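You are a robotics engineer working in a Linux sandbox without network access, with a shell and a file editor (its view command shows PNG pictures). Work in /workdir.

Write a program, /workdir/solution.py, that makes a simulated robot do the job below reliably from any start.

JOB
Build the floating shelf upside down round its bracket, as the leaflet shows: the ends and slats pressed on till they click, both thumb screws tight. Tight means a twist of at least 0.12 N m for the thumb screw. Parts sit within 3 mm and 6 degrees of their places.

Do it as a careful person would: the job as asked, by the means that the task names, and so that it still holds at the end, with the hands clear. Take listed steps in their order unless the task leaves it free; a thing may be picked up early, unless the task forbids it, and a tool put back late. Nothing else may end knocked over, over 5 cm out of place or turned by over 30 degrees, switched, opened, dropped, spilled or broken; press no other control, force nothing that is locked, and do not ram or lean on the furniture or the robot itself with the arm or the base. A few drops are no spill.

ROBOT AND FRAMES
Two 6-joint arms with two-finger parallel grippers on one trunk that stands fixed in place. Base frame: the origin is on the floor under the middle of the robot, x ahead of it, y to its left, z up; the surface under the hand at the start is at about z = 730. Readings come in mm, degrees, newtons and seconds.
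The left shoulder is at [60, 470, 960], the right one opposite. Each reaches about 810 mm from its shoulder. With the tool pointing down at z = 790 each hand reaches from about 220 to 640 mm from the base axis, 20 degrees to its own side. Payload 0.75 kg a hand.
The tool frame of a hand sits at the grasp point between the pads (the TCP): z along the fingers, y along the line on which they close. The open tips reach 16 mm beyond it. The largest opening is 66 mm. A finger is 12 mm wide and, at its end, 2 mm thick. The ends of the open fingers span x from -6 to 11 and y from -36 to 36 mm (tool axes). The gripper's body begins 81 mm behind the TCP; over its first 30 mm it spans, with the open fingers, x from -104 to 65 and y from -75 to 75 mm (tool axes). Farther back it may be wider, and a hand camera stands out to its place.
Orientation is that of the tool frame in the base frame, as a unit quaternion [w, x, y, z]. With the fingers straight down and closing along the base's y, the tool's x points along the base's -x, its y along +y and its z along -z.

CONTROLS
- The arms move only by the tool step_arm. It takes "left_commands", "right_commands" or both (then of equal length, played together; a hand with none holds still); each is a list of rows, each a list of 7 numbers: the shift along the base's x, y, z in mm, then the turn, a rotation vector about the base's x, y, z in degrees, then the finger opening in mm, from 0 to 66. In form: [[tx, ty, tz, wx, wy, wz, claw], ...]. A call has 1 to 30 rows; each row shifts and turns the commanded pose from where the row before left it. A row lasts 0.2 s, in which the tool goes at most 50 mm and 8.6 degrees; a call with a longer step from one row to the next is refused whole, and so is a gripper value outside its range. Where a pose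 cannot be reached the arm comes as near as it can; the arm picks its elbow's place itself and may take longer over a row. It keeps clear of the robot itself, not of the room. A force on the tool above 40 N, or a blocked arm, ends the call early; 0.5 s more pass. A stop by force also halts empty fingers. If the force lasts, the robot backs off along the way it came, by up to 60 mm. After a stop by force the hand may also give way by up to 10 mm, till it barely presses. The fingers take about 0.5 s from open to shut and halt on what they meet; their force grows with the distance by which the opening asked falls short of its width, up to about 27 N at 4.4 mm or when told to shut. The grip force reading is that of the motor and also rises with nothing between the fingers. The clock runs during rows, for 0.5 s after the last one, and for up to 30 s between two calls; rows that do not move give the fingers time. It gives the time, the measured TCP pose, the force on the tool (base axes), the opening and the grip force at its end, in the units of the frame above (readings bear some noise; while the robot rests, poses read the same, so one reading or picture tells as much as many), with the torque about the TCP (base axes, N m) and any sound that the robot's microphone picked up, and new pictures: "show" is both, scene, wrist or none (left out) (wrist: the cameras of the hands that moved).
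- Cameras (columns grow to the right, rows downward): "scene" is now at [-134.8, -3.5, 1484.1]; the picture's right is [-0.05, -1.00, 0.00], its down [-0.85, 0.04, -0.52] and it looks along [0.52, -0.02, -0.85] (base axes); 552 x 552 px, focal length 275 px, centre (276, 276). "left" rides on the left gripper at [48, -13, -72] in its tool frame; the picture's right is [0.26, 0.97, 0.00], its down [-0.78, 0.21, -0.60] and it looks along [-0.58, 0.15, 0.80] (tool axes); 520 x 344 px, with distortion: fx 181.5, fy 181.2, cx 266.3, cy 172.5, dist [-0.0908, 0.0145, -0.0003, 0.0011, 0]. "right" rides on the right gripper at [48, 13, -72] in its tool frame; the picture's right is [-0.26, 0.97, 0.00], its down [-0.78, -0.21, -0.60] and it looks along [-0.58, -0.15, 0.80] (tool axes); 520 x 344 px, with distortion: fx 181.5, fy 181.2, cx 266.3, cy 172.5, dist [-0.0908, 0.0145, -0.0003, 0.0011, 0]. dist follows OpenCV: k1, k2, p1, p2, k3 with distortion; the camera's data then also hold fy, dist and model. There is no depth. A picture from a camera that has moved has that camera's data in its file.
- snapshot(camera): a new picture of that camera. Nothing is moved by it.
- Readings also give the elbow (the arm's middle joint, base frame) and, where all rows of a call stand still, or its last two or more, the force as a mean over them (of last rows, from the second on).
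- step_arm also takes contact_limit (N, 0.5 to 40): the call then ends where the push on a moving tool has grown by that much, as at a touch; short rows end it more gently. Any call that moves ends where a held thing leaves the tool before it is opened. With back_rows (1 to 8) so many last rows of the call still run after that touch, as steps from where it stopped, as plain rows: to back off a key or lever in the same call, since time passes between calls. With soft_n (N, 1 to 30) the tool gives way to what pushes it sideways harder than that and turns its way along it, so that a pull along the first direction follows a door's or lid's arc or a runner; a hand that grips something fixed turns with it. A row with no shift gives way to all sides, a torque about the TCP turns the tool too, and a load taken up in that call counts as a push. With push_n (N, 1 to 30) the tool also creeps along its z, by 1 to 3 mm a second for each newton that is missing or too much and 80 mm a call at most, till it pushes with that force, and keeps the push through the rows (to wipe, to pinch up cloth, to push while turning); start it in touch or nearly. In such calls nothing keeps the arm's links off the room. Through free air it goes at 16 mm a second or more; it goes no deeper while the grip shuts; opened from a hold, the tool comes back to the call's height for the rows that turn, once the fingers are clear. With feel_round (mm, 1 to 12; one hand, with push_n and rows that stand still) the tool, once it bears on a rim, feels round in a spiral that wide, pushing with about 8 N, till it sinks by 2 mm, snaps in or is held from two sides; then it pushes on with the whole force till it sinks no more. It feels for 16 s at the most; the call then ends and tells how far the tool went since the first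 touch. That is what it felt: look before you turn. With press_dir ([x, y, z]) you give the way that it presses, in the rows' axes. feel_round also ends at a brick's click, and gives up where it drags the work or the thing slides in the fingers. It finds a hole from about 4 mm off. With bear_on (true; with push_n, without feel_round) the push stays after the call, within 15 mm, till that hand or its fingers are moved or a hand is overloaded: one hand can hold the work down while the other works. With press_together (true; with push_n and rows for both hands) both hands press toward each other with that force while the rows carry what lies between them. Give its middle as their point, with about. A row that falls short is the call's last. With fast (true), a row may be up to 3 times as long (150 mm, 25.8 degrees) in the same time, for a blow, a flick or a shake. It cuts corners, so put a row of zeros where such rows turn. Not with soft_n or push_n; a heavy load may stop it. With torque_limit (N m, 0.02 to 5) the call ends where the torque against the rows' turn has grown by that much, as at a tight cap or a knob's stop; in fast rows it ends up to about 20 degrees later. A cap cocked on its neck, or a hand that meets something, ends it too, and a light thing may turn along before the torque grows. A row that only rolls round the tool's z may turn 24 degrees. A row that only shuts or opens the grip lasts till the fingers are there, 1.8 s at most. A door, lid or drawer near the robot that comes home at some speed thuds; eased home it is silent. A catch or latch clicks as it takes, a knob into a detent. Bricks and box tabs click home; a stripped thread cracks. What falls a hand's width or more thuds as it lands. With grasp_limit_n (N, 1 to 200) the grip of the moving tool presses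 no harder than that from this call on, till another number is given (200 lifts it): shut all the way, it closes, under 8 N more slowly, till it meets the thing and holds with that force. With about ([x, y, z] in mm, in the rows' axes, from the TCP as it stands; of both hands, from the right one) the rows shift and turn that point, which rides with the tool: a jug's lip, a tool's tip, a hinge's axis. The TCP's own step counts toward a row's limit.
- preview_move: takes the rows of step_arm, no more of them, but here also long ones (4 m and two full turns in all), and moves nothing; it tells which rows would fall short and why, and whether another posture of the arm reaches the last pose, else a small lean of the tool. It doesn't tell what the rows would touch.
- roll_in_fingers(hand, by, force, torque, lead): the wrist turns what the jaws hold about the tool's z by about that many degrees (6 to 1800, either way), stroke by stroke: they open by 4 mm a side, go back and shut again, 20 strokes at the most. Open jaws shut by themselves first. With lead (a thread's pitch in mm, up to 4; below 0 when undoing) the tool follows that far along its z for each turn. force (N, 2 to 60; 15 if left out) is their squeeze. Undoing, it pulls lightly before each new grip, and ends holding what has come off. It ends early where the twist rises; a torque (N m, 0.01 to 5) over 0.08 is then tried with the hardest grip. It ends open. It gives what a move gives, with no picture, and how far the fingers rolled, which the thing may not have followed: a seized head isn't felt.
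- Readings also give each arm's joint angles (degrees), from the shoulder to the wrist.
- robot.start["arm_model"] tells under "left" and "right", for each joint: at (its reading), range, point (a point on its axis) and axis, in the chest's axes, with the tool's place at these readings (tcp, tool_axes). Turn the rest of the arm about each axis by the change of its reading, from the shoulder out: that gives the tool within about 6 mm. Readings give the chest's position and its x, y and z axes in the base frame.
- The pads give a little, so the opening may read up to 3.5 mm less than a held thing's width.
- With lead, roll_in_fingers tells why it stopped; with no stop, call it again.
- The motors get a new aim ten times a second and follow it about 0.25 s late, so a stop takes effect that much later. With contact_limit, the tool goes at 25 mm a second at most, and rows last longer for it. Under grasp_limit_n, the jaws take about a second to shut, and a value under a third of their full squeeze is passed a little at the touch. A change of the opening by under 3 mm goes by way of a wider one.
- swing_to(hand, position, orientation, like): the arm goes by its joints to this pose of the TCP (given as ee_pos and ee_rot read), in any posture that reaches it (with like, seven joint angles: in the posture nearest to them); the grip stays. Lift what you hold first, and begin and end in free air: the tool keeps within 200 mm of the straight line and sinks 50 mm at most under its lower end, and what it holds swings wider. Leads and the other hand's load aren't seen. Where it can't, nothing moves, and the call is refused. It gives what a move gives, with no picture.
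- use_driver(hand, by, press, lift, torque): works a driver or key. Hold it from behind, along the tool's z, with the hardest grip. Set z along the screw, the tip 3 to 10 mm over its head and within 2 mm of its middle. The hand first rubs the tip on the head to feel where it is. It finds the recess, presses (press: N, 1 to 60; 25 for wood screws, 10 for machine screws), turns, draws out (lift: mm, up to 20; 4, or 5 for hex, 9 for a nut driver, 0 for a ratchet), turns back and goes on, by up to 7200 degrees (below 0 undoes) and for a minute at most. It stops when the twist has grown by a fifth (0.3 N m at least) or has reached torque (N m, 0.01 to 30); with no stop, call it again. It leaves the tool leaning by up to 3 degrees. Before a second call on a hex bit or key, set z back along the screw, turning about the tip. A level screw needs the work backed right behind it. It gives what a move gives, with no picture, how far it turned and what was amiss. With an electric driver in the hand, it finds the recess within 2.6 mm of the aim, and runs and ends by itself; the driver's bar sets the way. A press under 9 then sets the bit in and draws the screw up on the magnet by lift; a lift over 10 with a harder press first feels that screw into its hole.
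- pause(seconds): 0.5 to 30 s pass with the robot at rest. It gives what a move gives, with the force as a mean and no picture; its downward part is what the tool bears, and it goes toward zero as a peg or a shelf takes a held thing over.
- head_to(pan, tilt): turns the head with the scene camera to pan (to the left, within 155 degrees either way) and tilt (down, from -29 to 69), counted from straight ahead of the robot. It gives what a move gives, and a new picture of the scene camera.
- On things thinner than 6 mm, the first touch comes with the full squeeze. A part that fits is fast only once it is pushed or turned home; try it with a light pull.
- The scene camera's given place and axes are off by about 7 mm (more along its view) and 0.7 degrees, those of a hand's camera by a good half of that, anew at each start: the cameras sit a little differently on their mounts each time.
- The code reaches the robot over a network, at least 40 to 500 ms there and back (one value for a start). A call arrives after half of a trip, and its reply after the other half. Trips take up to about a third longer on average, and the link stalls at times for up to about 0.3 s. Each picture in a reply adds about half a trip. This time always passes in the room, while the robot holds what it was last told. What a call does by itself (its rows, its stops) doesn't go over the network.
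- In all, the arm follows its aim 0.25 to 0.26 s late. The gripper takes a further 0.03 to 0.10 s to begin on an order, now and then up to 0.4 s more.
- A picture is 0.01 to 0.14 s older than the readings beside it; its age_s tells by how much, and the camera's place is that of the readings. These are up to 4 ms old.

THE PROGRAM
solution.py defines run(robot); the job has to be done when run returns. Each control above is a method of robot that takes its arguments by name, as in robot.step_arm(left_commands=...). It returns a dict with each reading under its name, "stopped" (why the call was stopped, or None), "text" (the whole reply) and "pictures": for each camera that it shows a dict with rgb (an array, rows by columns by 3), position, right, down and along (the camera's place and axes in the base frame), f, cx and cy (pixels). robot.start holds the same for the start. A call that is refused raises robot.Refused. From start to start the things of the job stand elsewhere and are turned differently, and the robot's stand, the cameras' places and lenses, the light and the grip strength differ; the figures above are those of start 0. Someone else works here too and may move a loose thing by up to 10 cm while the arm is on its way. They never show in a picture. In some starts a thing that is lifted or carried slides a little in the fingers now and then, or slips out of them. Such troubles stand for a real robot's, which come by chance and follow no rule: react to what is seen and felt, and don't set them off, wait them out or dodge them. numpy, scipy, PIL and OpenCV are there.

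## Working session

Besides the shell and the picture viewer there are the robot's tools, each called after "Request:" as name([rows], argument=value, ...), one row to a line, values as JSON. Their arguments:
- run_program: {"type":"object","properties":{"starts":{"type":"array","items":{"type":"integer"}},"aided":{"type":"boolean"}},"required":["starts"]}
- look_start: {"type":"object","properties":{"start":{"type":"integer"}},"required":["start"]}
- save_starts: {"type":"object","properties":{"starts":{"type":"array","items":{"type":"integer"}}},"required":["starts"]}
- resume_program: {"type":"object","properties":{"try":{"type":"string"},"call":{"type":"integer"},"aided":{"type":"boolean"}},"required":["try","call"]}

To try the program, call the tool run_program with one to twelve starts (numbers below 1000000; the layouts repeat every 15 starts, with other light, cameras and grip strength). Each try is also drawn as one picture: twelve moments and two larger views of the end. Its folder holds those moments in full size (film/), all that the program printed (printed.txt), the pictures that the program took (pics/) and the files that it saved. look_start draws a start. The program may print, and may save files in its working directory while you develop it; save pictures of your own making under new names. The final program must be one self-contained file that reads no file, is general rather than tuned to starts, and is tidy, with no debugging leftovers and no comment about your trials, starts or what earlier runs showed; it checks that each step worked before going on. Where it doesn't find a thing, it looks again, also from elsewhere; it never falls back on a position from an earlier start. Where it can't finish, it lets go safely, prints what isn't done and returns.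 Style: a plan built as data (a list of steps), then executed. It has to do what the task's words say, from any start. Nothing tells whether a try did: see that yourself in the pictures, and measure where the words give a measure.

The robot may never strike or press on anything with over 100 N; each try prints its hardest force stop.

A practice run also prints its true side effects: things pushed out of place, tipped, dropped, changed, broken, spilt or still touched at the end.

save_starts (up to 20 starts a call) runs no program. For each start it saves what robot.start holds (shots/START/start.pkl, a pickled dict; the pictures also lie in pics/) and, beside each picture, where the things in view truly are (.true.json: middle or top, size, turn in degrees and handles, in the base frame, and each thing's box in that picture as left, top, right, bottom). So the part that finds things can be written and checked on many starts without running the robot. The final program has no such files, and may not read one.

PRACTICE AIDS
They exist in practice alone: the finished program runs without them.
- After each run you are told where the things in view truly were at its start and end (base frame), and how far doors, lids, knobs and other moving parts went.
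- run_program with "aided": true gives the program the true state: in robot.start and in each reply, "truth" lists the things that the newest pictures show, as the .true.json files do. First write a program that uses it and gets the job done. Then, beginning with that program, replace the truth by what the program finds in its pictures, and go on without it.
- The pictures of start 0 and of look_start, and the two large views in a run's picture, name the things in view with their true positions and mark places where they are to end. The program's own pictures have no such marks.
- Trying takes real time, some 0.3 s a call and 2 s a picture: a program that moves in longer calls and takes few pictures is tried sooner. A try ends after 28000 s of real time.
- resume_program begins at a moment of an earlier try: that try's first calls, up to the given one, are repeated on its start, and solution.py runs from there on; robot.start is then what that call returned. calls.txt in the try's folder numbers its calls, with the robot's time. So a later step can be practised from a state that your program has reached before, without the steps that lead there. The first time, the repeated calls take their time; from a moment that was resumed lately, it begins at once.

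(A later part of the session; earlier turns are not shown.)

Request:
run_program(starts=[612,613,614,615,616,618,620,623,625,626], aided=false)

```text
start 612: the program ran to its end; ended at 1382 s after 764 calls; force stops 0; side effects: none; picture: runs/053_start612/film.png
truly, at the start (base frame, mm): notched rib middle [370.0, 220.0, 757.0], turned -87.0 degrees; notched rib middle [374.0, 268.0, 757.0], turned -90.0 degrees; notched rib middle [378.0, 316.0, 757.0], turned -93.0 degrees; long spar middle [475.0, 165.0, 755.0], turned 0.0 degrees; wall bracket middle [373.0, -50.0, 754.0], turned -90.0 degrees; shelf end piece middle [515.0, 235.0, 758.0], turned -92.0 degrees; shelf end piece middle [515.0, 295.0, 758.0], turned -88.0 degrees; plain slat middle [475.0, -388.0, 754.0], turned 0.0 degrees; drilled slat middle [475.0, -298.0, 754.0], turned 0.0 degrees; thumb screw middle [500.0, 348.0, 754.0], turned 158.0 degrees; thumb screw middle [576.0, 342.0, 754.0], turned -126.0 degrees; floating shelf parts board middle [475.0, -50.0, 746.0], turned -90.0 degrees; shelf top panel middle [574.0, -50.0, 763.0], turned -90.0 degrees
truly, at the end (base frame, mm): wall bracket middle [485.0, -35.0, 764.0], turned -94.0 degrees; shelf end piece middle [501.0, 128.0, 768.0], turned -94.0 degrees; shelf end piece middle [480.0, -197.0, 768.0], turned 86.0 degrees; plain slat middle [518.0, -36.0, 784.0], turned -94.0 degrees; drilled slat middle [463.0, -33.0, 784.0], turned -94.0 degrees; thumb screw middle [470.0, 77.0, 783.0], turned -12.0 degrees; round foot middle [570.0, -545.0, 739.0], turned -90.0 degrees; finial collar middle [570.0, -625.0, 735.0], turned -90.0 degrees; ball bead middle [570.0, -715.0, 744.0], turned -90.0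 degrees; tapered stem middle [660.0, -545.0, 741.0], turned -90.0 degrees
Could not slide the bracket through the spar: the right arm was stopped: stopped in row 9 (right hand): the held thing left the tool; the commanded pose is now the measured one
The shelf is built, and both thumb screws are tight.

start 613: the program ran to its end; ended at 1463 s after 806 calls; force stops 0; side effects: none; picture: runs/053_start613/film.png
truly, at the start (base frame, mm): notched rib middle [304.0, 120.0, 757.0], turned 9.0 degrees; notched rib middle [322.0, 218.0, 757.0], turned 111.0 degrees; notched rib middle [378.0, 266.0, 757.0], turned -93.0 degrees; long spar middle [460.0, 56.0, 755.0], turned -93.0 degrees; wall bracket middle [373.0, -100.0, 754.0], turned -90.0 degrees; shelf end piece middle [525.0, 287.0, 758.0], turned -95.0 degrees; shelf end piece middle [547.0, 207.0, 758.0], turned 72.0 degrees; plain slat middle [475.0, -438.0, 754.0], turned 0.0 degrees; drilled slat middle [475.0, -348.0, 754.0], turned 0.0 degrees; thumb screw middle [605.0, 148.0, 754.0], turned -9.0 degrees; thumb screw middle [638.0, 299.0, 754.0], turned -89.0 degrees; floating shelf parts board middle [475.0, -100.0, 746.0], turned -90.0 degrees; shelf top panel middle [574.0, -100.0, 763.0], turned -90.0 degrees
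truly, at the end (base frame, mm): long spar middle [493.0, -50.0, 765.0], turned -92.0 degrees; wall bracket middle [488.0, -50.0, 764.0], turned -92.0 degrees; shelf end piece middle [498.0, 113.0, 768.0], turned -92.0 degrees; shelf end piece middle [488.0, -213.0, 768.0], turned -92.0 degrees; plain slat middle [521.0, -51.0, 784.0], turned -92.0 degrees; drilled slat middle [465.0, -49.0, 784.0], turned -92.0 degrees; thumb screw middle [469.0, 60.0, 783.0], turned 164.0 degrees; thumb screw middle [462.0, -159.0, 783.0], turned -59.0 degrees; round foot middle [570.0, -595.0, 739.0], turned -90.0 degrees; finial collar middle [570.0, -675.0, 735.0], turned -90.0 degrees
The shelf is built, and both thumb screws are tight.

start 614: the program ran to its end; ended at 1511 s after 912 calls; force stops 0; side effects: none; picture: runs/053_start614/film.png
truly, at the start (base frame, mm): notched rib middle [326.0, 262.0, 757.0], turned -67.0 degrees; notched rib middle [231.0, 277.0, 736.0], turned -119.0 degrees; notched rib middle [339.0, 318.0, 757.0], turned 80.0 degrees; long spar middle [425.0, 165.0, 755.0], turned 0.0 degrees; wall bracket middle [323.0, -50.0, 754.0], turned -90.0 degrees; shelf end piece middle [433.0, 19.0, 758.0], turned 9.0 degrees; shelf end piece middle [453.0, 330.0, 758.0], turned -57.0 degrees; plain slat middle [425.0, -388.0, 754.0], turned 0.0 degrees; drilled slat middle [425.0, -298.0, 754.0], turned 0.0 degrees; thumb screw middle [554.0, 210.0, 757.0], turned -107.0 degrees; thumb screw middle [399.0, 115.0, 754.0], turned 2.0 degrees; floating shelf parts board middle [425.0, -50.0, 746.0], turned -90.0 degrees; shelf top panel middle [524.0, -50.0, 763.0], turned -90.0 degrees
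truly, at the end (base frame, mm): long spar middle [436.0, -44.0, 765.0], turned -92.0 degrees; wall bracket middle [431.0, -43.0, 764.0], turned -91.0 degrees; shelf end piece middle [432.0, -207.0, 768.0], turned -91.0 degrees; shelf end piece middle [440.0, 119.0, 768.0], turned -91.0 degrees; plain slat middle [464.0, -45.0, 784.0], turned -91.0 degrees; drilled slat middle [408.0, -43.0, 784.0], turned -91.0 degrees; thumb screw middle [411.0, 67.0, 783.0], turned -43.0 degrees; thumb screw middle [405.0, -153.0, 783.0], turned -162.0 degrees; round foot middle [520.0, -545.0, 739.0], turned -90.0 degrees; finial collar middle [520.0, -625.0, 735.0], turned -90.0 degrees; ball bead middle [520.0, -715.0, 744.0], turned -90.0 degrees; tapered stem middle [610.0, -545.0, 741.0], turned -90.0 degrees; candle cup middle [610.0, -625.0, 747.0], turned -90.0 degrees
Could not set the plain slat on its dowels: the right arm was stopped: stopped in row 11 (right hand): the held thing left the tool; the commanded pose is now the measured one
Could not set the drilled slat on its dowels: the right arm was stopped: stopped in row 8 (right hand): the held thing left the tool; the commanded pose is now the measured one
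The shelf is built, and both thumb screws are tight.

start 615: the program ran to its end; ended at 1471 s after 798 calls; force stops 0; side effects: none; picture: runs/053_start615/film.png
truly, at the start (base frame, mm): notched rib middle [412.0, 195.0, 757.0], turned -92.0 degrees; notched rib middle [304.0, 247.0, 757.0], turned -4.0 degrees; notched rib middle [352.0, 295.0, 757.0], turned -175.0 degrees; long spar middle [425.0, 165.0, 755.0], turned 0.0 degrees; wall bracket middle [323.0, -50.0, 754.0], turned -90.0 degrees; shelf end piece middle [459.0, 255.0, 758.0], turned 96.0 degrees; shelf end piece middle [465.0, 295.0, 758.0], turned -88.0 degrees; plain slat middle [425.0, -388.0, 754.0], turned 0.0 degrees; drilled slat middle [425.0, -298.0, 754.0], turned 0.0 degrees; thumb screw middle [436.0, 348.0, 754.0], turned -176.0 degrees; thumb screw middle [418.0, -34.0, 754.0], turned -84.0 degrees; floating shelf parts board middle [425.0, -50.0, 746.0], turned -90.0 degrees; shelf top panel middle [524.0, -50.0, 763.0], turned -90.0 degrees
truly, at the end (base frame, mm): wall bracket middle [430.0, -41.0, 764.0], turned -91.0 degrees; shelf end piece middle [432.0, -203.0, 768.0], turned 89.0 degrees; shelf end piece middle [436.0, 123.0, 768.0], turned -91.0 degrees; plain slat middle [462.0, -41.0, 784.0], turned -91.0 degrees; drilled slat middle [406.0, -40.0, 784.0], turned -91.0 degrees; thumb screw middle [405.0, -150.0, 783.0], turned 147.0 degrees; thumb screw middle [408.0, 70.0, 783.0], turned -13.0 degrees; round foot middle [520.0, -545.0, 739.0], turned -90.0 degrees; finial collar middle [520.0, -625.0, 735.0], turned -90.0 degrees; ball bead middle [520.0, -715.0, 744.0], turned -90.0 degrees; tapered stem middle [610.0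, -545.0, 741.0], turned -90.0 degrees; candle cup middle [610.0, -625.0, 747.0], turned -90.0 degrees
Could not set the plain slat on its dowels: the right arm was stopped: stopped in row 3 (right hand): the held thing left the tool; the commanded pose is now the measured one
The shelf is built, and both thumb screws are tight.

start 616: the program ran to its end; ended at 1175 s after 801 calls; force stops 0; side effects: none; picture: runs/053_start616/film.png
truly, at the start (base frame, mm): notched rib middle [415.0, 118.0, 757.0], turned 180.0 degrees; notched rib middle [324.0, 368.0, 757.0], turned -90.0 degrees; notched rib middle [305.0, 402.0, 757.0], turned -91.0 degrees; long spar middle [425.0, 265.0, 755.0], turned 0.0 degrees; wall bracket middle [323.0, 50.0, 754.0], turned -90.0 degrees; shelf end piece middle [318.0, 329.0, 758.0], turned -90.0 degrees; shelf end piece middle [465.0, 395.0, 758.0], turned -88.0 degrees; plain slat middle [425.0, -288.0, 754.0], turned 0.0 degrees; drilled slat middle [425.0, -198.0, 754.0], turned 0.0 degrees; thumb screw middle [414.0, 232.0, 754.0], turned 92.0 degrees; thumb screw middle [513.0, 439.0, 754.0], turned -55.0 degrees; floating shelf parts board middle [425.0, 50.0, 746.0], turned -90.0 degrees; shelf top panel middle [524.0, 50.0, 763.0], turned -90.0 degrees; floating shelf leaflet middle [752.0, 94.0, 863.0], turned -96.0 degrees
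truly, at the end (base frame, mm): wall bracket middle [433.0, 6.0, 764.0], turned -88.0 degrees; shelf end piece middle [444.0, -157.0, 768.0], turned -88.0 degrees; shelf end piece middle [431.0, 169.0, 768.0], turned -88.0 degrees; plain slat middle [465.0, 7.0, 784.0], turned -88.0 degrees; drilled slat middle [409.0, 5.0, 784.0], turned 92.0 degrees; thumb screw middle [405.0, 115.0, 783.0], turned 147.0 degrees; thumb screw middle [414.0, -105.0, 783.0], turned -160.0 degrees; round foot middle [520.0, -445.0, 739.0], turned -90.0 degrees; finial collar middle [520.0, -525.0, 735.0], turned -90.0 degrees; ball bead middle [520.0, -615.0, 744.0], turned -90.0 degrees; spacer ring middle [520.0, -695.0, 734.0], turned -90.0 degrees; candle cup middle [610.0, -525.0, 747.0], turned -90.0 degrees; tapered stem middle [610.0, -445.0, 741.0], turned -90.0 degrees
The shelf is built, and both thumb screws are tight.

start 618: the program ran to its end; ended at 1452 s after 922 calls; force stops 2, the hardest at 40 N; side effects: none; picture: runs/053_start618/film.png
truly, at the start (base frame, mm): notched rib middle [370.0, 270.0, 757.0], turned -87.0 degrees; notched rib middle [466.0, 103.0, 757.0], turned 16.0 degrees; notched rib middle [409.0, 355.0, 757.0], turned 148.0 degrees; long spar middle [451.0, 219.0, 755.0], turned 180.0 degrees; wall bracket middle [373.0, 0.0, 754.0], turned -90.0 degrees; shelf end piece middle [515.0, 285.0, 758.0], turned -92.0 degrees; shelf end piece middle [555.0, 369.0, 758.0], turned 36.0 degrees; plain slat middle [475.0, -338.0, 754.0], turned 0.0 degrees; drilled slat middle [475.0, -248.0, 754.0], turned 0.0 degrees; thumb screw middle [450.0, 179.0, 754.0], turned 173.0 degrees; thumb screw middle [659.0,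 239.0, 743.0], turned 8.0 degrees; floating shelf parts board middle [475.0, 0.0, 746.0], turned -90.0 degrees; shelf top panel middle [574.0, 0.0, 763.0], turned -90.0 degrees
truly, at the end (base frame, mm): long spar middle [477.0, -39.0, 765.0], turned -84.0 degrees; wall bracket middle [473.0, -40.0, 764.0], turned -84.0 degrees; shelf end piece middle [494.0, -201.0, 768.0], turned -84.0 degrees; plain slat middle [505.0, -36.0, 784.0], turned -84.0 degrees; drilled slat middle [450.0, -41.0, 784.0], turned -84.0 degrees; thumb screw middle [439.0, 68.0, 783.0], turned 110.0 degrees; thumb screw middle [460.0, -151.0, 783.0], turned -118.0 degrees; round foot middle [570.0, -495.0, 739.0], turned -90.0 degrees; finial collar middle [570.0, -575.0, 735.0], turned -90.0 degrees; ball bead middle [570.0, -665.0, 744.0], turned -90.0 degrees; spacer ring middle [570.0, -745.0, 734.0], turned -90.0 degrees; tapered stem middle [660.0, -495.0, 741.0], turned -90.0 degrees; candle cup middle [660.0, -575.0, 747.0], turned -90.0 degrees
Could not put the right thumb screw in: the right arm was stopped: stopped in row 3 (right hand): the force on the tool passed its limit at 40 N (the readings are from after the stop); the commanded pose is now the measured one
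Could not put the right thumb screw in: the right arm was stopped: stopped in row 3 (right hand): the force on the tool passed its limit at 40 N (the readings are from after the stop); the commanded pose is now the measured one
The shelf is built, and both thumb screws are tight.

start 620: the program ran to its end; ended at 1411 s after 922 calls; force stops 0; side effects: none; picture: runs/053_start620/film.png
truly, at the start (base frame, mm): notched rib middle [474.0, 41.0, 757.0], turned -162.0 degrees; notched rib middle [280.0, 69.0, 736.0], turned -119.0 degrees; notched rib middle [391.0, 353.0, 757.0], turned 86.0 degrees; long spar middle [475.0, 215.0, 755.0], turned 0.0 degrees; wall bracket middle [373.0, 0.0, 754.0], turned -90.0 degrees; shelf end piece middle [515.0, 285.0, 758.0], turned -92.0 degrees; shelf end piece middle [515.0, 345.0, 758.0], turned -88.0 degrees; plain slat middle [475.0, -338.0, 754.0], turned 0.0 degrees; drilled slat middle [475.0, -248.0, 754.0], turned 0.0 degrees; thumb screw middle [465.0, 405.0, 743.0], turned -159.0 degrees; thumb screw middle [656.0, 198.0, 745.0], turned 4.0 degrees; floating shelf parts board middle [475.0, 0.0, 746.0], turned -90.0 degrees; shelf top panel middle [574.0, 0.0, 763.0], turned -90.0 degrees
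truly, at the end (base frame, mm): wall bracket middle [497.0, -19.0, 764.0], turned -98.0 degrees; shelf end piece middle [525.0, 141.0, 768.0], turned -98.0 degrees; plain slat middle [529.0, -24.0, 784.0], turned -98.0 degrees; drilled slat middle [474.0, -16.0, 784.0], turned -98.0 degrees; thumb screw middle [490.0, 92.0, 783.0], turned 134.0 degrees; round foot middle [570.0, -495.0, 739.0], turned -90.0 degrees; finial collar middle [570.0, -575.0, 735.0], turned -90.0 degrees; ball bead middle [570.0, -665.0, 744.0], turned -90.0 degrees
Could not find the board and the panel: the left hand's pictures do not fit the panel
The shelf is built, and both thumb screws are tight.

start 623: the program ran to its end; ended at 1974 s after 1015 calls; force stops 0; side effects: none; picture: runs/053_start623/film.png
truly, at the start (base frame, mm): notched rib middle [464.0, 191.0, 757.0], turned -179.0 degrees; notched rib middle [374.0, 168.0, 757.0], turned -90.0 degrees; notched rib middle [348.0, 247.0, 757.0], turned -103.0 degrees; long spar middle [475.0, 65.0, 755.0], turned 0.0 degrees; wall bracket middle [373.0, -150.0, 754.0], turned -90.0 degrees; shelf end piece middle [494.0, 110.0, 758.0], turned -92.0 degrees; shelf end piece middle [530.0, 214.0, 758.0], turned -35.0 degrees; plain slat middle [475.0, -488.0, 754.0], turned 0.0 degrees; drilled slat middle [475.0, -398.0, 754.0], turned 0.0 degrees; thumb screw middle [451.0, -75.0, 754.0], turned 0.0 degrees; thumb screw middle [639.0, 179.0, 758.0], turned -93.0 degrees; floating shelf parts board middle [475.0, -150.0, 746.0], turned -90.0 degrees; shelf top panel middle [574.0, -150.0, 763.0], turned -90.0 degrees
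truly, at the end (base frame, mm): wall bracket middle [479.0, -170.0, 764.0], turned -88.0 degrees; shelf end piece middle [479.0, -7.0, 768.0], turned -89.0 degrees; plain slat middle [511.0, -169.0, 784.0], turned -89.0 degrees; drilled slat middle [455.0, -170.0, 784.0], turned -89.0 degrees; thumb screw middle [452.0, -60.0, 783.0], turned 63.0 degrees; thumb screw middle [458.0, -280.0, 783.0], turned 20.0 degrees; round foot middle [570.0, -645.0, 739.0], turned -90.0 degrees; finial collar middle [570.0, -725.0, 735.0], turned -90.0 degrees
The shelf is built, and both thumb screws are tight.

start 625: the program ran to its end; ended at 1823 s after 1120 calls; force stops 0; side effects: none; picture: runs/053_start625/film.png
truly, at the start (base frame, mm): notched rib middle [370.0, 270.0, 757.0], turned -87.0 degrees; notched rib middle [349.0, 185.0, 757.0], turned 91.0 degrees; notched rib middle [378.0, 366.0, 757.0], turned -93.0 degrees; long spar middle [475.0, 215.0, 755.0], turned 0.0 degrees; wall bracket middle [441.0, -4.0, 751.0], turned -90.0 degrees; shelf end piece middle [490.0, 253.0, 758.0], turned -102.0 degrees; shelf end piece middle [515.0, 345.0, 758.0], turned -88.0 degrees; plain slat middle [475.0, -338.0, 754.0], turned 0.0 degrees; drilled slat middle [475.0, -248.0, 754.0], turned 0.0 degrees; thumb screw middle [696.0, 369.0, 745.0], turned 42.0 degrees; thumb screw middle [329.0, 146.0, 754.0], turned -98.0 degrees; floating shelf parts board middle [475.0, 0.0, 746.0], turned -90.0 degrees; shelf top panel middle [574.0, 0.0, 763.0], turned -90.0 degrees
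truly, at the end (base frame, mm): wall bracket middle [482.0, -24.0, 764.0], turned -94.0 degrees; shelf end piece middle [497.0, 139.0, 768.0], turned -94.0 degrees; plain slat middle [515.0, -25.0, 784.0], turned -94.0 degrees; drilled slat middle [459.0, -22.0, 784.0], turned -94.0 degrees; thumb screw middle [466.0, 88.0, 783.0], turned 96.0 degrees; round foot middle [570.0, -495.0, 739.0], turned -90.0 degrees; finial collar middle [570.0, -575.0, 735.0], turned -90.0 degrees; ball bead middle [570.0, -665.0, 744.0], turned -90.0 degrees
Could not slide the bracket through the spar: the bracket's arms did not go through the windows
The shelf is built, and both thumb screws are tight.

start 626: the program ran to its end; ended at 1347 s after 842 calls; force stops 0; side effects: none; picture: runs/053_start626/film.png
truly, at the start (base frame, mm): notched rib middle [320.0, 170.0, 757.0], turned -87.0 degrees; notched rib middle [324.0, 218.0, 757.0], turned -90.0 degrees; notched rib middle [482.0, 293.0, 757.0], turned -77.0 degrees; long spar middle [425.0, 115.0, 755.0], turned 0.0 degrees; wall bracket middle [323.0, -100.0, 754.0], turned -90.0 degrees; shelf end piece middle [465.0, 185.0, 758.0], turned -92.0 degrees; shelf end piece middle [465.0, 245.0, 758.0], turned -88.0 degrees; plain slat middle [425.0, -438.0, 754.0], turned 0.0 degrees; drilled slat middle [425.0, -348.0, 754.0], turned 0.0 degrees; thumb screw middle [649.0, 252.0, 745.0], turned -99.0 degrees; thumb screw middle [569.0, 195.0, 758.0], turned -90.0 degrees; floating shelf parts board middle [425.0, -100.0, 746.0], turned -90.0 degrees; shelf top panel middle [524.0, -100.0, 763.0], turned -90.0 degrees
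truly, at the end (base frame, mm): long spar middle [426.0, -69.0, 765.0], turned -89.0 degrees; wall bracket middle [422.0, -69.0, 764.0], turned -89.0 degrees; shelf end piece middle [429.0, -232.0, 768.0], turned -89.0 degrees; shelf end piece middle [423.0, 94.0, 768.0], turned -89.0 degrees; plain slat middle [454.0, -69.0, 784.0], turned -89.0 degrees; drilled slat middle [398.0, -70.0, 784.0], turned 91.0 degrees; thumb screw middle [400.0, -180.0, 783.0], turned -150.0 degrees; thumb screw middle [396.0, 40.0, 783.0], turned -32.0 degrees; round foot middle [520.0, -595.0, 739.0], turned -90.0 degrees; finial collar middle [520.0, -675.0, 735.0], turned -90.0 degrees; tapered stem middle [610.0, -595.0, 741.0], turned -90.0 degrees; candle cup middle [610.0, -675.0, 747.0], turned -90.0 degrees
Could not set the drilled slat on its dowels: the right arm was stopped: stopped in row 10 (right hand): the held thing left the tool; the commanded pose is now the measured one
The shelf is built, and both thumb screws are tight.
```

```bash
cd /workdir; cmp solution.py runs/053_start612/solution.py && echo same; cat dev/pp.py; ls runs/053_start612/film; for s in 612 620 625; do echo == $s; grep -n "roll_in_fingers" runs/053_start$s/calls.txt | cut -c1-260; tail -4 runs/053_start$s/calls.txt | cut -c1-200; ls runs/053_start$s/pics/*.png | sort -V | tail -8; done
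```

```text
same
import sys,glob,cv2,numpy as np
# pp.py DIR cols scale index... : raw pictures of a run by their order (negative counts from the end)
d,c,s=sys.argv[1],int(sys.argv[2]),float(sys.argv[3]); ims=[]
for dd in d.split(','):
  fs=sorted(glob.glob(f'/workdir/runs/{dd}/pics/*.png'),key=lambda f:int(f.split('/')[-1].split('_')[0]))
  for n in sys.argv[4:]:
    f=fs[int(n)]; im=cv2.imread(f)
    im=cv2.resize(im,(520,344)) if 'scene' in f else im[::-1,::-1]
    im=np.ascontiguousarray(cv2.resize(im,None,fx=s,fy=s,interpolation=cv2.INTER_CUBIC)); cv2.putText(im,dd[-3:]+' '+n+' '+f.split('/')[-1],(4,14),0,.5,(0,255,255),1); ims.append(im)
ims+=[0*ims[0]]*(-len(ims)%c)
cv2.imwrite('/workdir/pics/a.png',np.vstack([np.hstack(ims[k:k+c]) for k in range(0,len(ims),c)]))
00_0s.png
01_34s.png
02_77s.png
03_133s.png
04_228s.png
05_322s.png
06_495s.png
07_681s.png
08_843s.png
09_985s.png
10_1220s.png
11_1382s.png
== 612
761 1374.2 s step_arm
762 1376.6 s step_arm
763 1377.9 s step_arm
764 1382.1 s step_arm
runs/053_start612/pics/796_left.png
runs/053_start612/pics/797_left.png
runs/053_start612/pics/805_left.png
runs/053_start612/pics/806_left.png
runs/053_start612/pics/812_left.png
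runs/053_start612/pics/813_left.png
runs/053_start612/pics/814_left.png
runs/053_start612/pics/815_left.png
== 620
919 1404.0 s step_arm
920 1406.2 s step_arm
921 1407.4 s step_arm
922 1411.4 s step_arm
runs/053_start620/pics/951_left.png
runs/053_start620/pics/952_left.png
runs/053_start620/pics/960_left.png
runs/053_start620/pics/961_left.png
runs/053_start620/pics/969_left.png
runs/053_start620/pics/970_left.png
runs/053_start620/pics/971_left.png
runs/053_start620/pics/972_left.png
== 625
1117 1815.4 s step_arm
1118 1817.7 s step_arm
1119 1819.0 s step_arm
1120 1823.1 s step_arm
runs/053_start625/pics/1154_left.png
runs/053_start625/pics/1155_left.png
runs/053_start625/pics/1161_left.png
runs/053_start625/pics/1162_left.png
runs/053_start625/pics/1167_left.png
runs/053_start625/pics/1168_left.png
runs/053_start625/pics/1169_left.png
runs/053_start625/pics/1170_left.png
```

View /workdir/runs/053_start620/film.png

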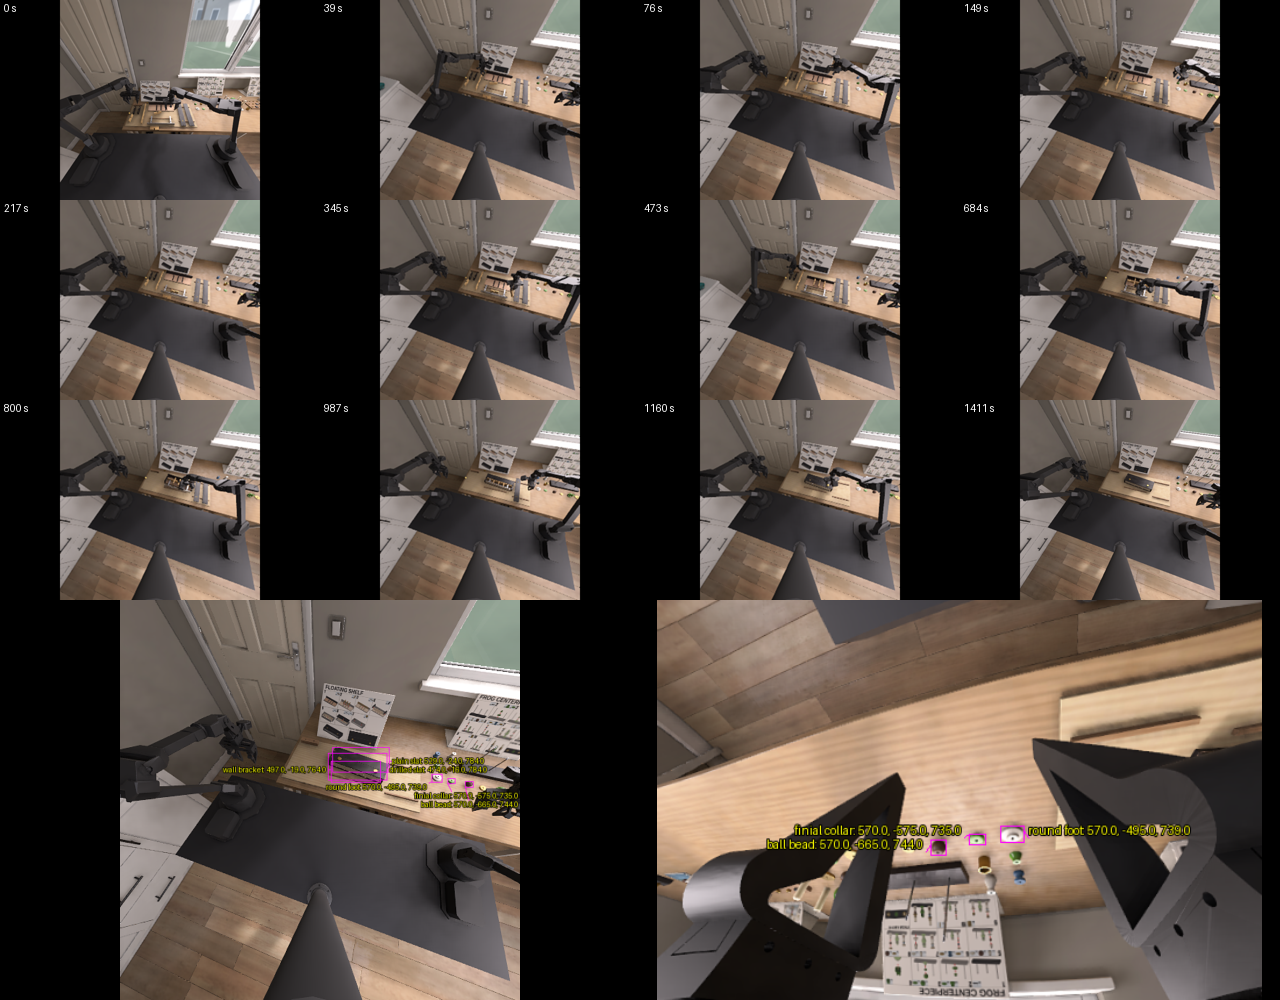

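```bash
cd /workdir; python dev/pp.py $(ls -d runs/053_start*[0-9] | xargs -n1 basename | paste -sd,) 3 1.1 -1; cp pics/a.png pics/end053.png
python - <<'E'
import glob,cv2,numpy as np
ims=[]
for s in (612,620,625):
    fs=sorted(glob.glob(f'/workdir/runs/053_start{s}/pics/*_right.png'),key=lambda f:int(f.split('/')[-1].split('_')[0]))
    for f in (fs[-3],fs[-1]):
        im=np.ascontiguousarray(cv2.resize(cv2.imread(f)[::-1,::-1],None,fx=1.4,fy=1.4,interpolation=cv2.INTER_CUBIC)); cv2.putText(im,f'{s} '+f.split('/')[-1],(4,14),0,.5,(0,255,255),1); ims.append(im)
cv2.imwrite('/workdir/pics/right053.png',np.vstack([np.hstack(ims[k:k+2]) for k in range(0,6,2)]))
E
grep -n "^class Winder" solution.py; sed -n '/^class Winder/,/^# -----/p' solution.py
```

```text
2719:class Winder:
class Winder:
    """Turns a thumb screw that stands in its bush, stroke by stroke, with the fingers straight down."""

    def __init__(self, bench, screw):
        self.bench, self.screw = bench, screw
        tools = np.array(alike(SCREW, screw.pose @ shift(z=37.5) @ DOWN))
        self.arm = min(bench.arms, key=lambda arm: strain(arm, tools).min())

    @property
    def depth(self):
        return (self.screw.seat - self.screw.link.value)[2, 3]

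    def tool(self, roll, aside=0.0):
        joints = self.arm.joints_for(self.screw.pose @ shift(z=37.5) @ DOWN)
        if np.isnan(joints).any():
            raise Trouble("no hand reaches the thumb screw")
        return self.arm.true_pose(np.r_[joints[:5], roll]) @ shift(-aside)

    def approach(self):
        arm = self.arm
        park(self.bench, arm.other)
        travel(self.bench, arm, moved(self.tool(-STROKE), 35 * Z), 8)
        self.bench.check_panel(arm)
        self.measure(2.5)
        arm.opening = KNOB_OPENING
        arm.glide(moved(self.tool(-STROKE), 8 * Z), 4)

    def measure(self, spread):
        self.bench.check(self.arm, self.bench.panel)
        self.bench.look(self.arm, {self.screw: (0, 0, spread, 0, 0, 0)})

    def grip(self, aside=0.0, within=1.5):
        """Shuts the fingers on the knob, which may lie aside of the axis, where it fills more of the pads."""
        arm = self.arm
        self.measure(1)
        tool = self.tool(arm.joints[5], aside)
        if arm.miss(tool, 0) > within + 0.5:
            arm.go(tool, within, 3, lever=0, tries=6)
            arm.relax()
        arm.grip(0)
        if not holds(arm, 22.4):
            raise Trouble("the fingers missed the thumb screw")

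    def stroke(self):
        """Turns the screw on, and tells whether the twist has risen to that of a tight screw."""
        arm = self.arm
        self.grip()
        try:
            arm.roll_to(STROKE, 20 if self.depth < THREAD_END - 2 else 8, torque_limit=TIGHT)
            resists = False
        except Trouble:
            resists = "torque" in str(arm.reply["stopped"])
        arm.grip(KNOB_OPENING)
        arm.roll_to(-STROKE)
        return resists

    def restart(self):
        """Lifts a screw that has dropped past the start of its thread, and lowers it upright."""
        self.grip()
        for depth in (THREAD_START - 5, THREAD_START + 2):
            self.screw.link.value = self.screw.seat @ shift(z=-depth)
            self.arm.glide(self.tool(self.arm.joints[5]), 1.5, rest=1)
        self.arm.grip(KNOB_OPENING)
        self.arm.relax()
        self.measure(3)

    def unwind(self, strokes):
        for _ in range(strokes):
            self.arm.roll_to(STROKE)
            self.grip()
            self.arm.roll_to(-STROKE)
            self.arm.grip(KNOB_OPENING)

    def wring(self):
        """A stop by torque winds back, so the last turn runs on till the pads slip. Gives its twist."""
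        arm = self.arm
        self.grip(3.5, 1.0)
        arm.roll_to(arm.aim[5] + 20, 2)
        reached = abs(arm.torque[2]) * holds(arm, 22.4)
        arm.grip(KNOB_OPENING)
        arm.roll_to(-STROKE)
        return reached

    def wind(self):
        """Turns the screw till it is tight, idles at its full depth or lifts the slat. Tells whether it is tight."""
        idle, clicks = 0, self.bench.clicks
        if self.depth > THREAD_END - 2 and not self.screw.turned:
            self.restart()
        for _ in range(20):
            self.screw.turned = True
            if self.stroke() and self.bench.clicks >= clicks:
                self.measure(1)
                if self.depth > THREAD_END - 2 and any(self.wring() > least for least in WRUNG):
                    return True
            idle = idle + 1 if self.depth > THREAD_END - 1 else 0
            if idle > 5 or self.bench.clicks < clicks:
                break
        return False


def tighten(bench, step):
    """Turns a thumb screw till it is tight. One that misses its hole lifts the slat off, and is turned back.

    A screw that has failed twice for another reason is sought anew, for it may not stand in its bush.
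    """
    screw, clicks = bench.part_in(step.seat), bench.clicks
    winder = Winder(bench, screw)
    try:
        winder.approach()
        screw.fast = winder.wind() and bench.clicks >= clicks
        if bench.clicks < clicks:
            bench.drilled.fast = bench.bracket.fast = False
            winder.unwind(3)
            bench.drilled.fast = bench.clicks >= clicks
        winder.arm.glide(moved(winder.arm.pose, 45 * Z), 6)
        winder.arm.grip(FULL_OPENING)
    finally:
        if not screw.fast and bench.bracket.fast and bench.tries[step.what]:
            screw.lose()
    if not screw.fast:
        screw.turned = False
        raise Trouble("the thumb screw did not get tight")


# ---------------------------------------------------------------- the plan
```

View /workdir/pics/end053.png

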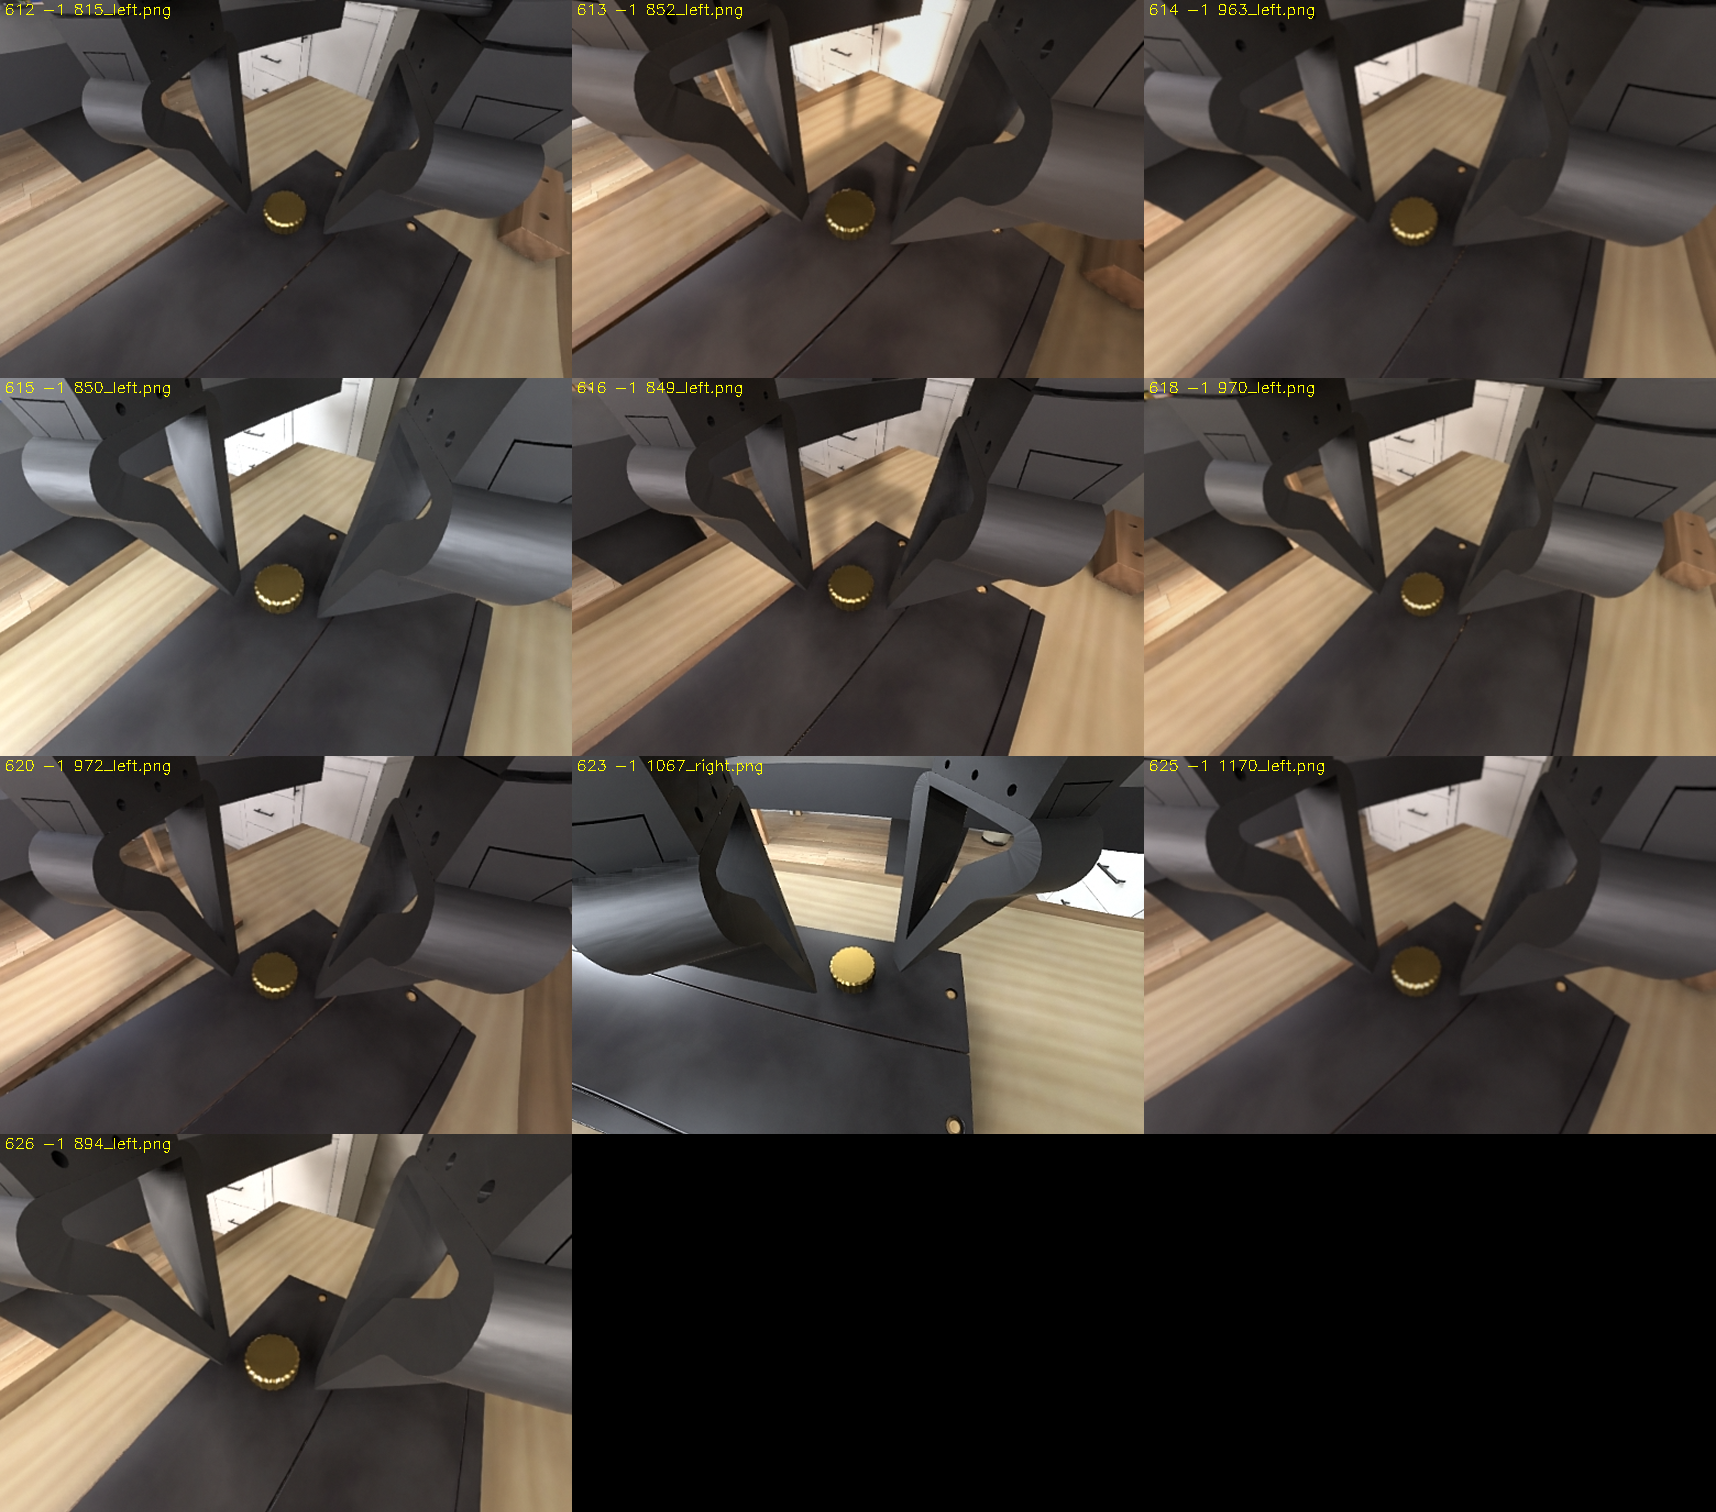

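View /workdir/pics/right053.png

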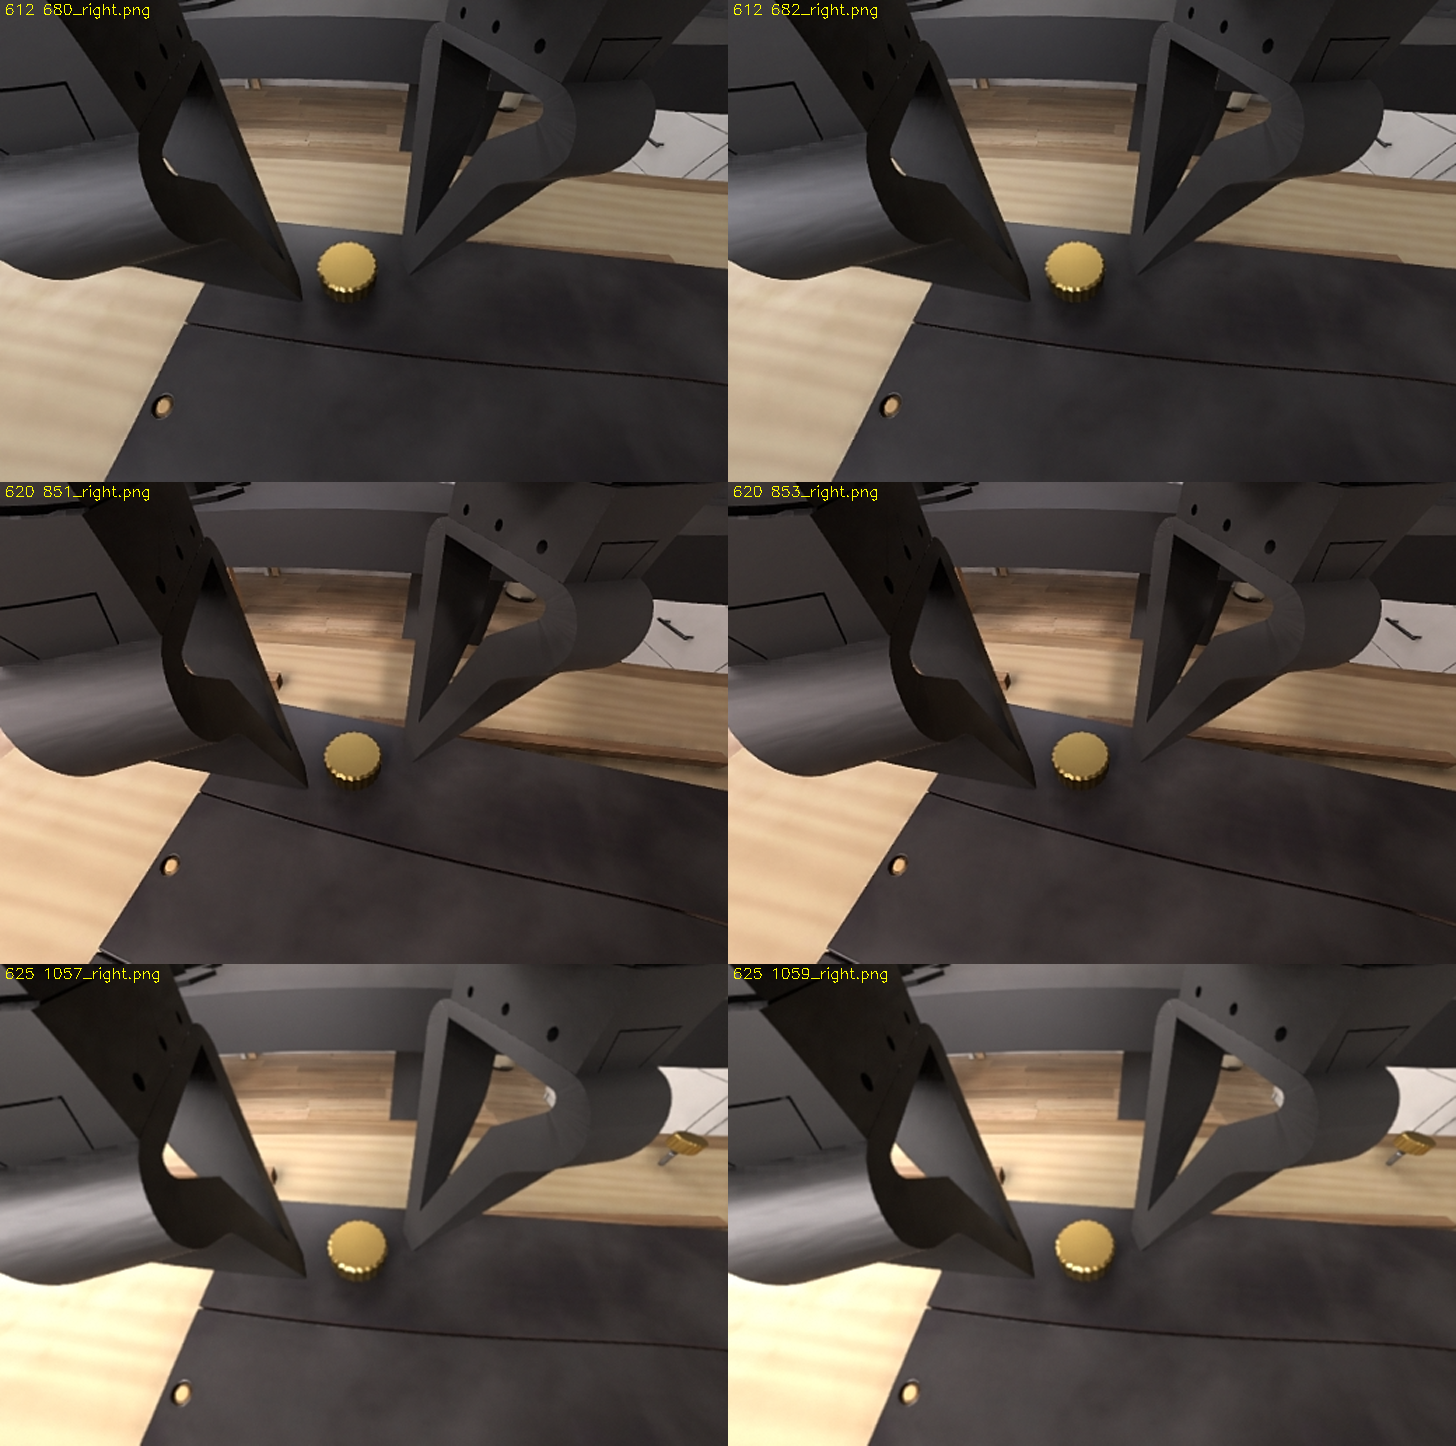

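```bash
cd /workdir; grep -n "^TIGHT\|WRUNG *=\|TIGHT.*=" solution.py | head; cmp solution.py runs/053_start626/solution.py && echo unchanged; grep -n "^import\|^from" solution.py; grep -n -i "force\|stop" runs/053_start618/calls.txt | head
python - <<'E'
import glob,cv2,numpy as np
fs=sorted(glob.glob('/workdir/runs/053_start618/pics/*_right.png'),key=lambda f:int(f.split('/')[-1].split('_')[0]))
ims=[]
for f in fs[-96:-16:2]:
    im=np.ascontiguousarray(cv2.resize(cv2.imread(f)[::-1,::-1],None,fx=.66,fy=.66,interpolation=cv2.INTER_AREA)); cv2.putText(im,f.split('/')[-1],(4,14),0,.5,(0,255,255),1); ims.append(im)
cv2.imwrite('/workdir/pics/stop618.png',np.vstack([np.hstack(ims[k:k+5]) for k in range(0,40,5)]))
E
```

```text
2716:TIGHT, WRUNG = 0.13, (0.21, 0.19, 0.16)
unchanged
6:import collections
7:import copy
8:import functools
9:import itertools
10:import re
12:import cv2
13:import numpy as np
14:from scipy.linalg import block_diag
15:from scipy.spatial import ConvexHull
16:from scipy.spatial.transform import Rotation
```

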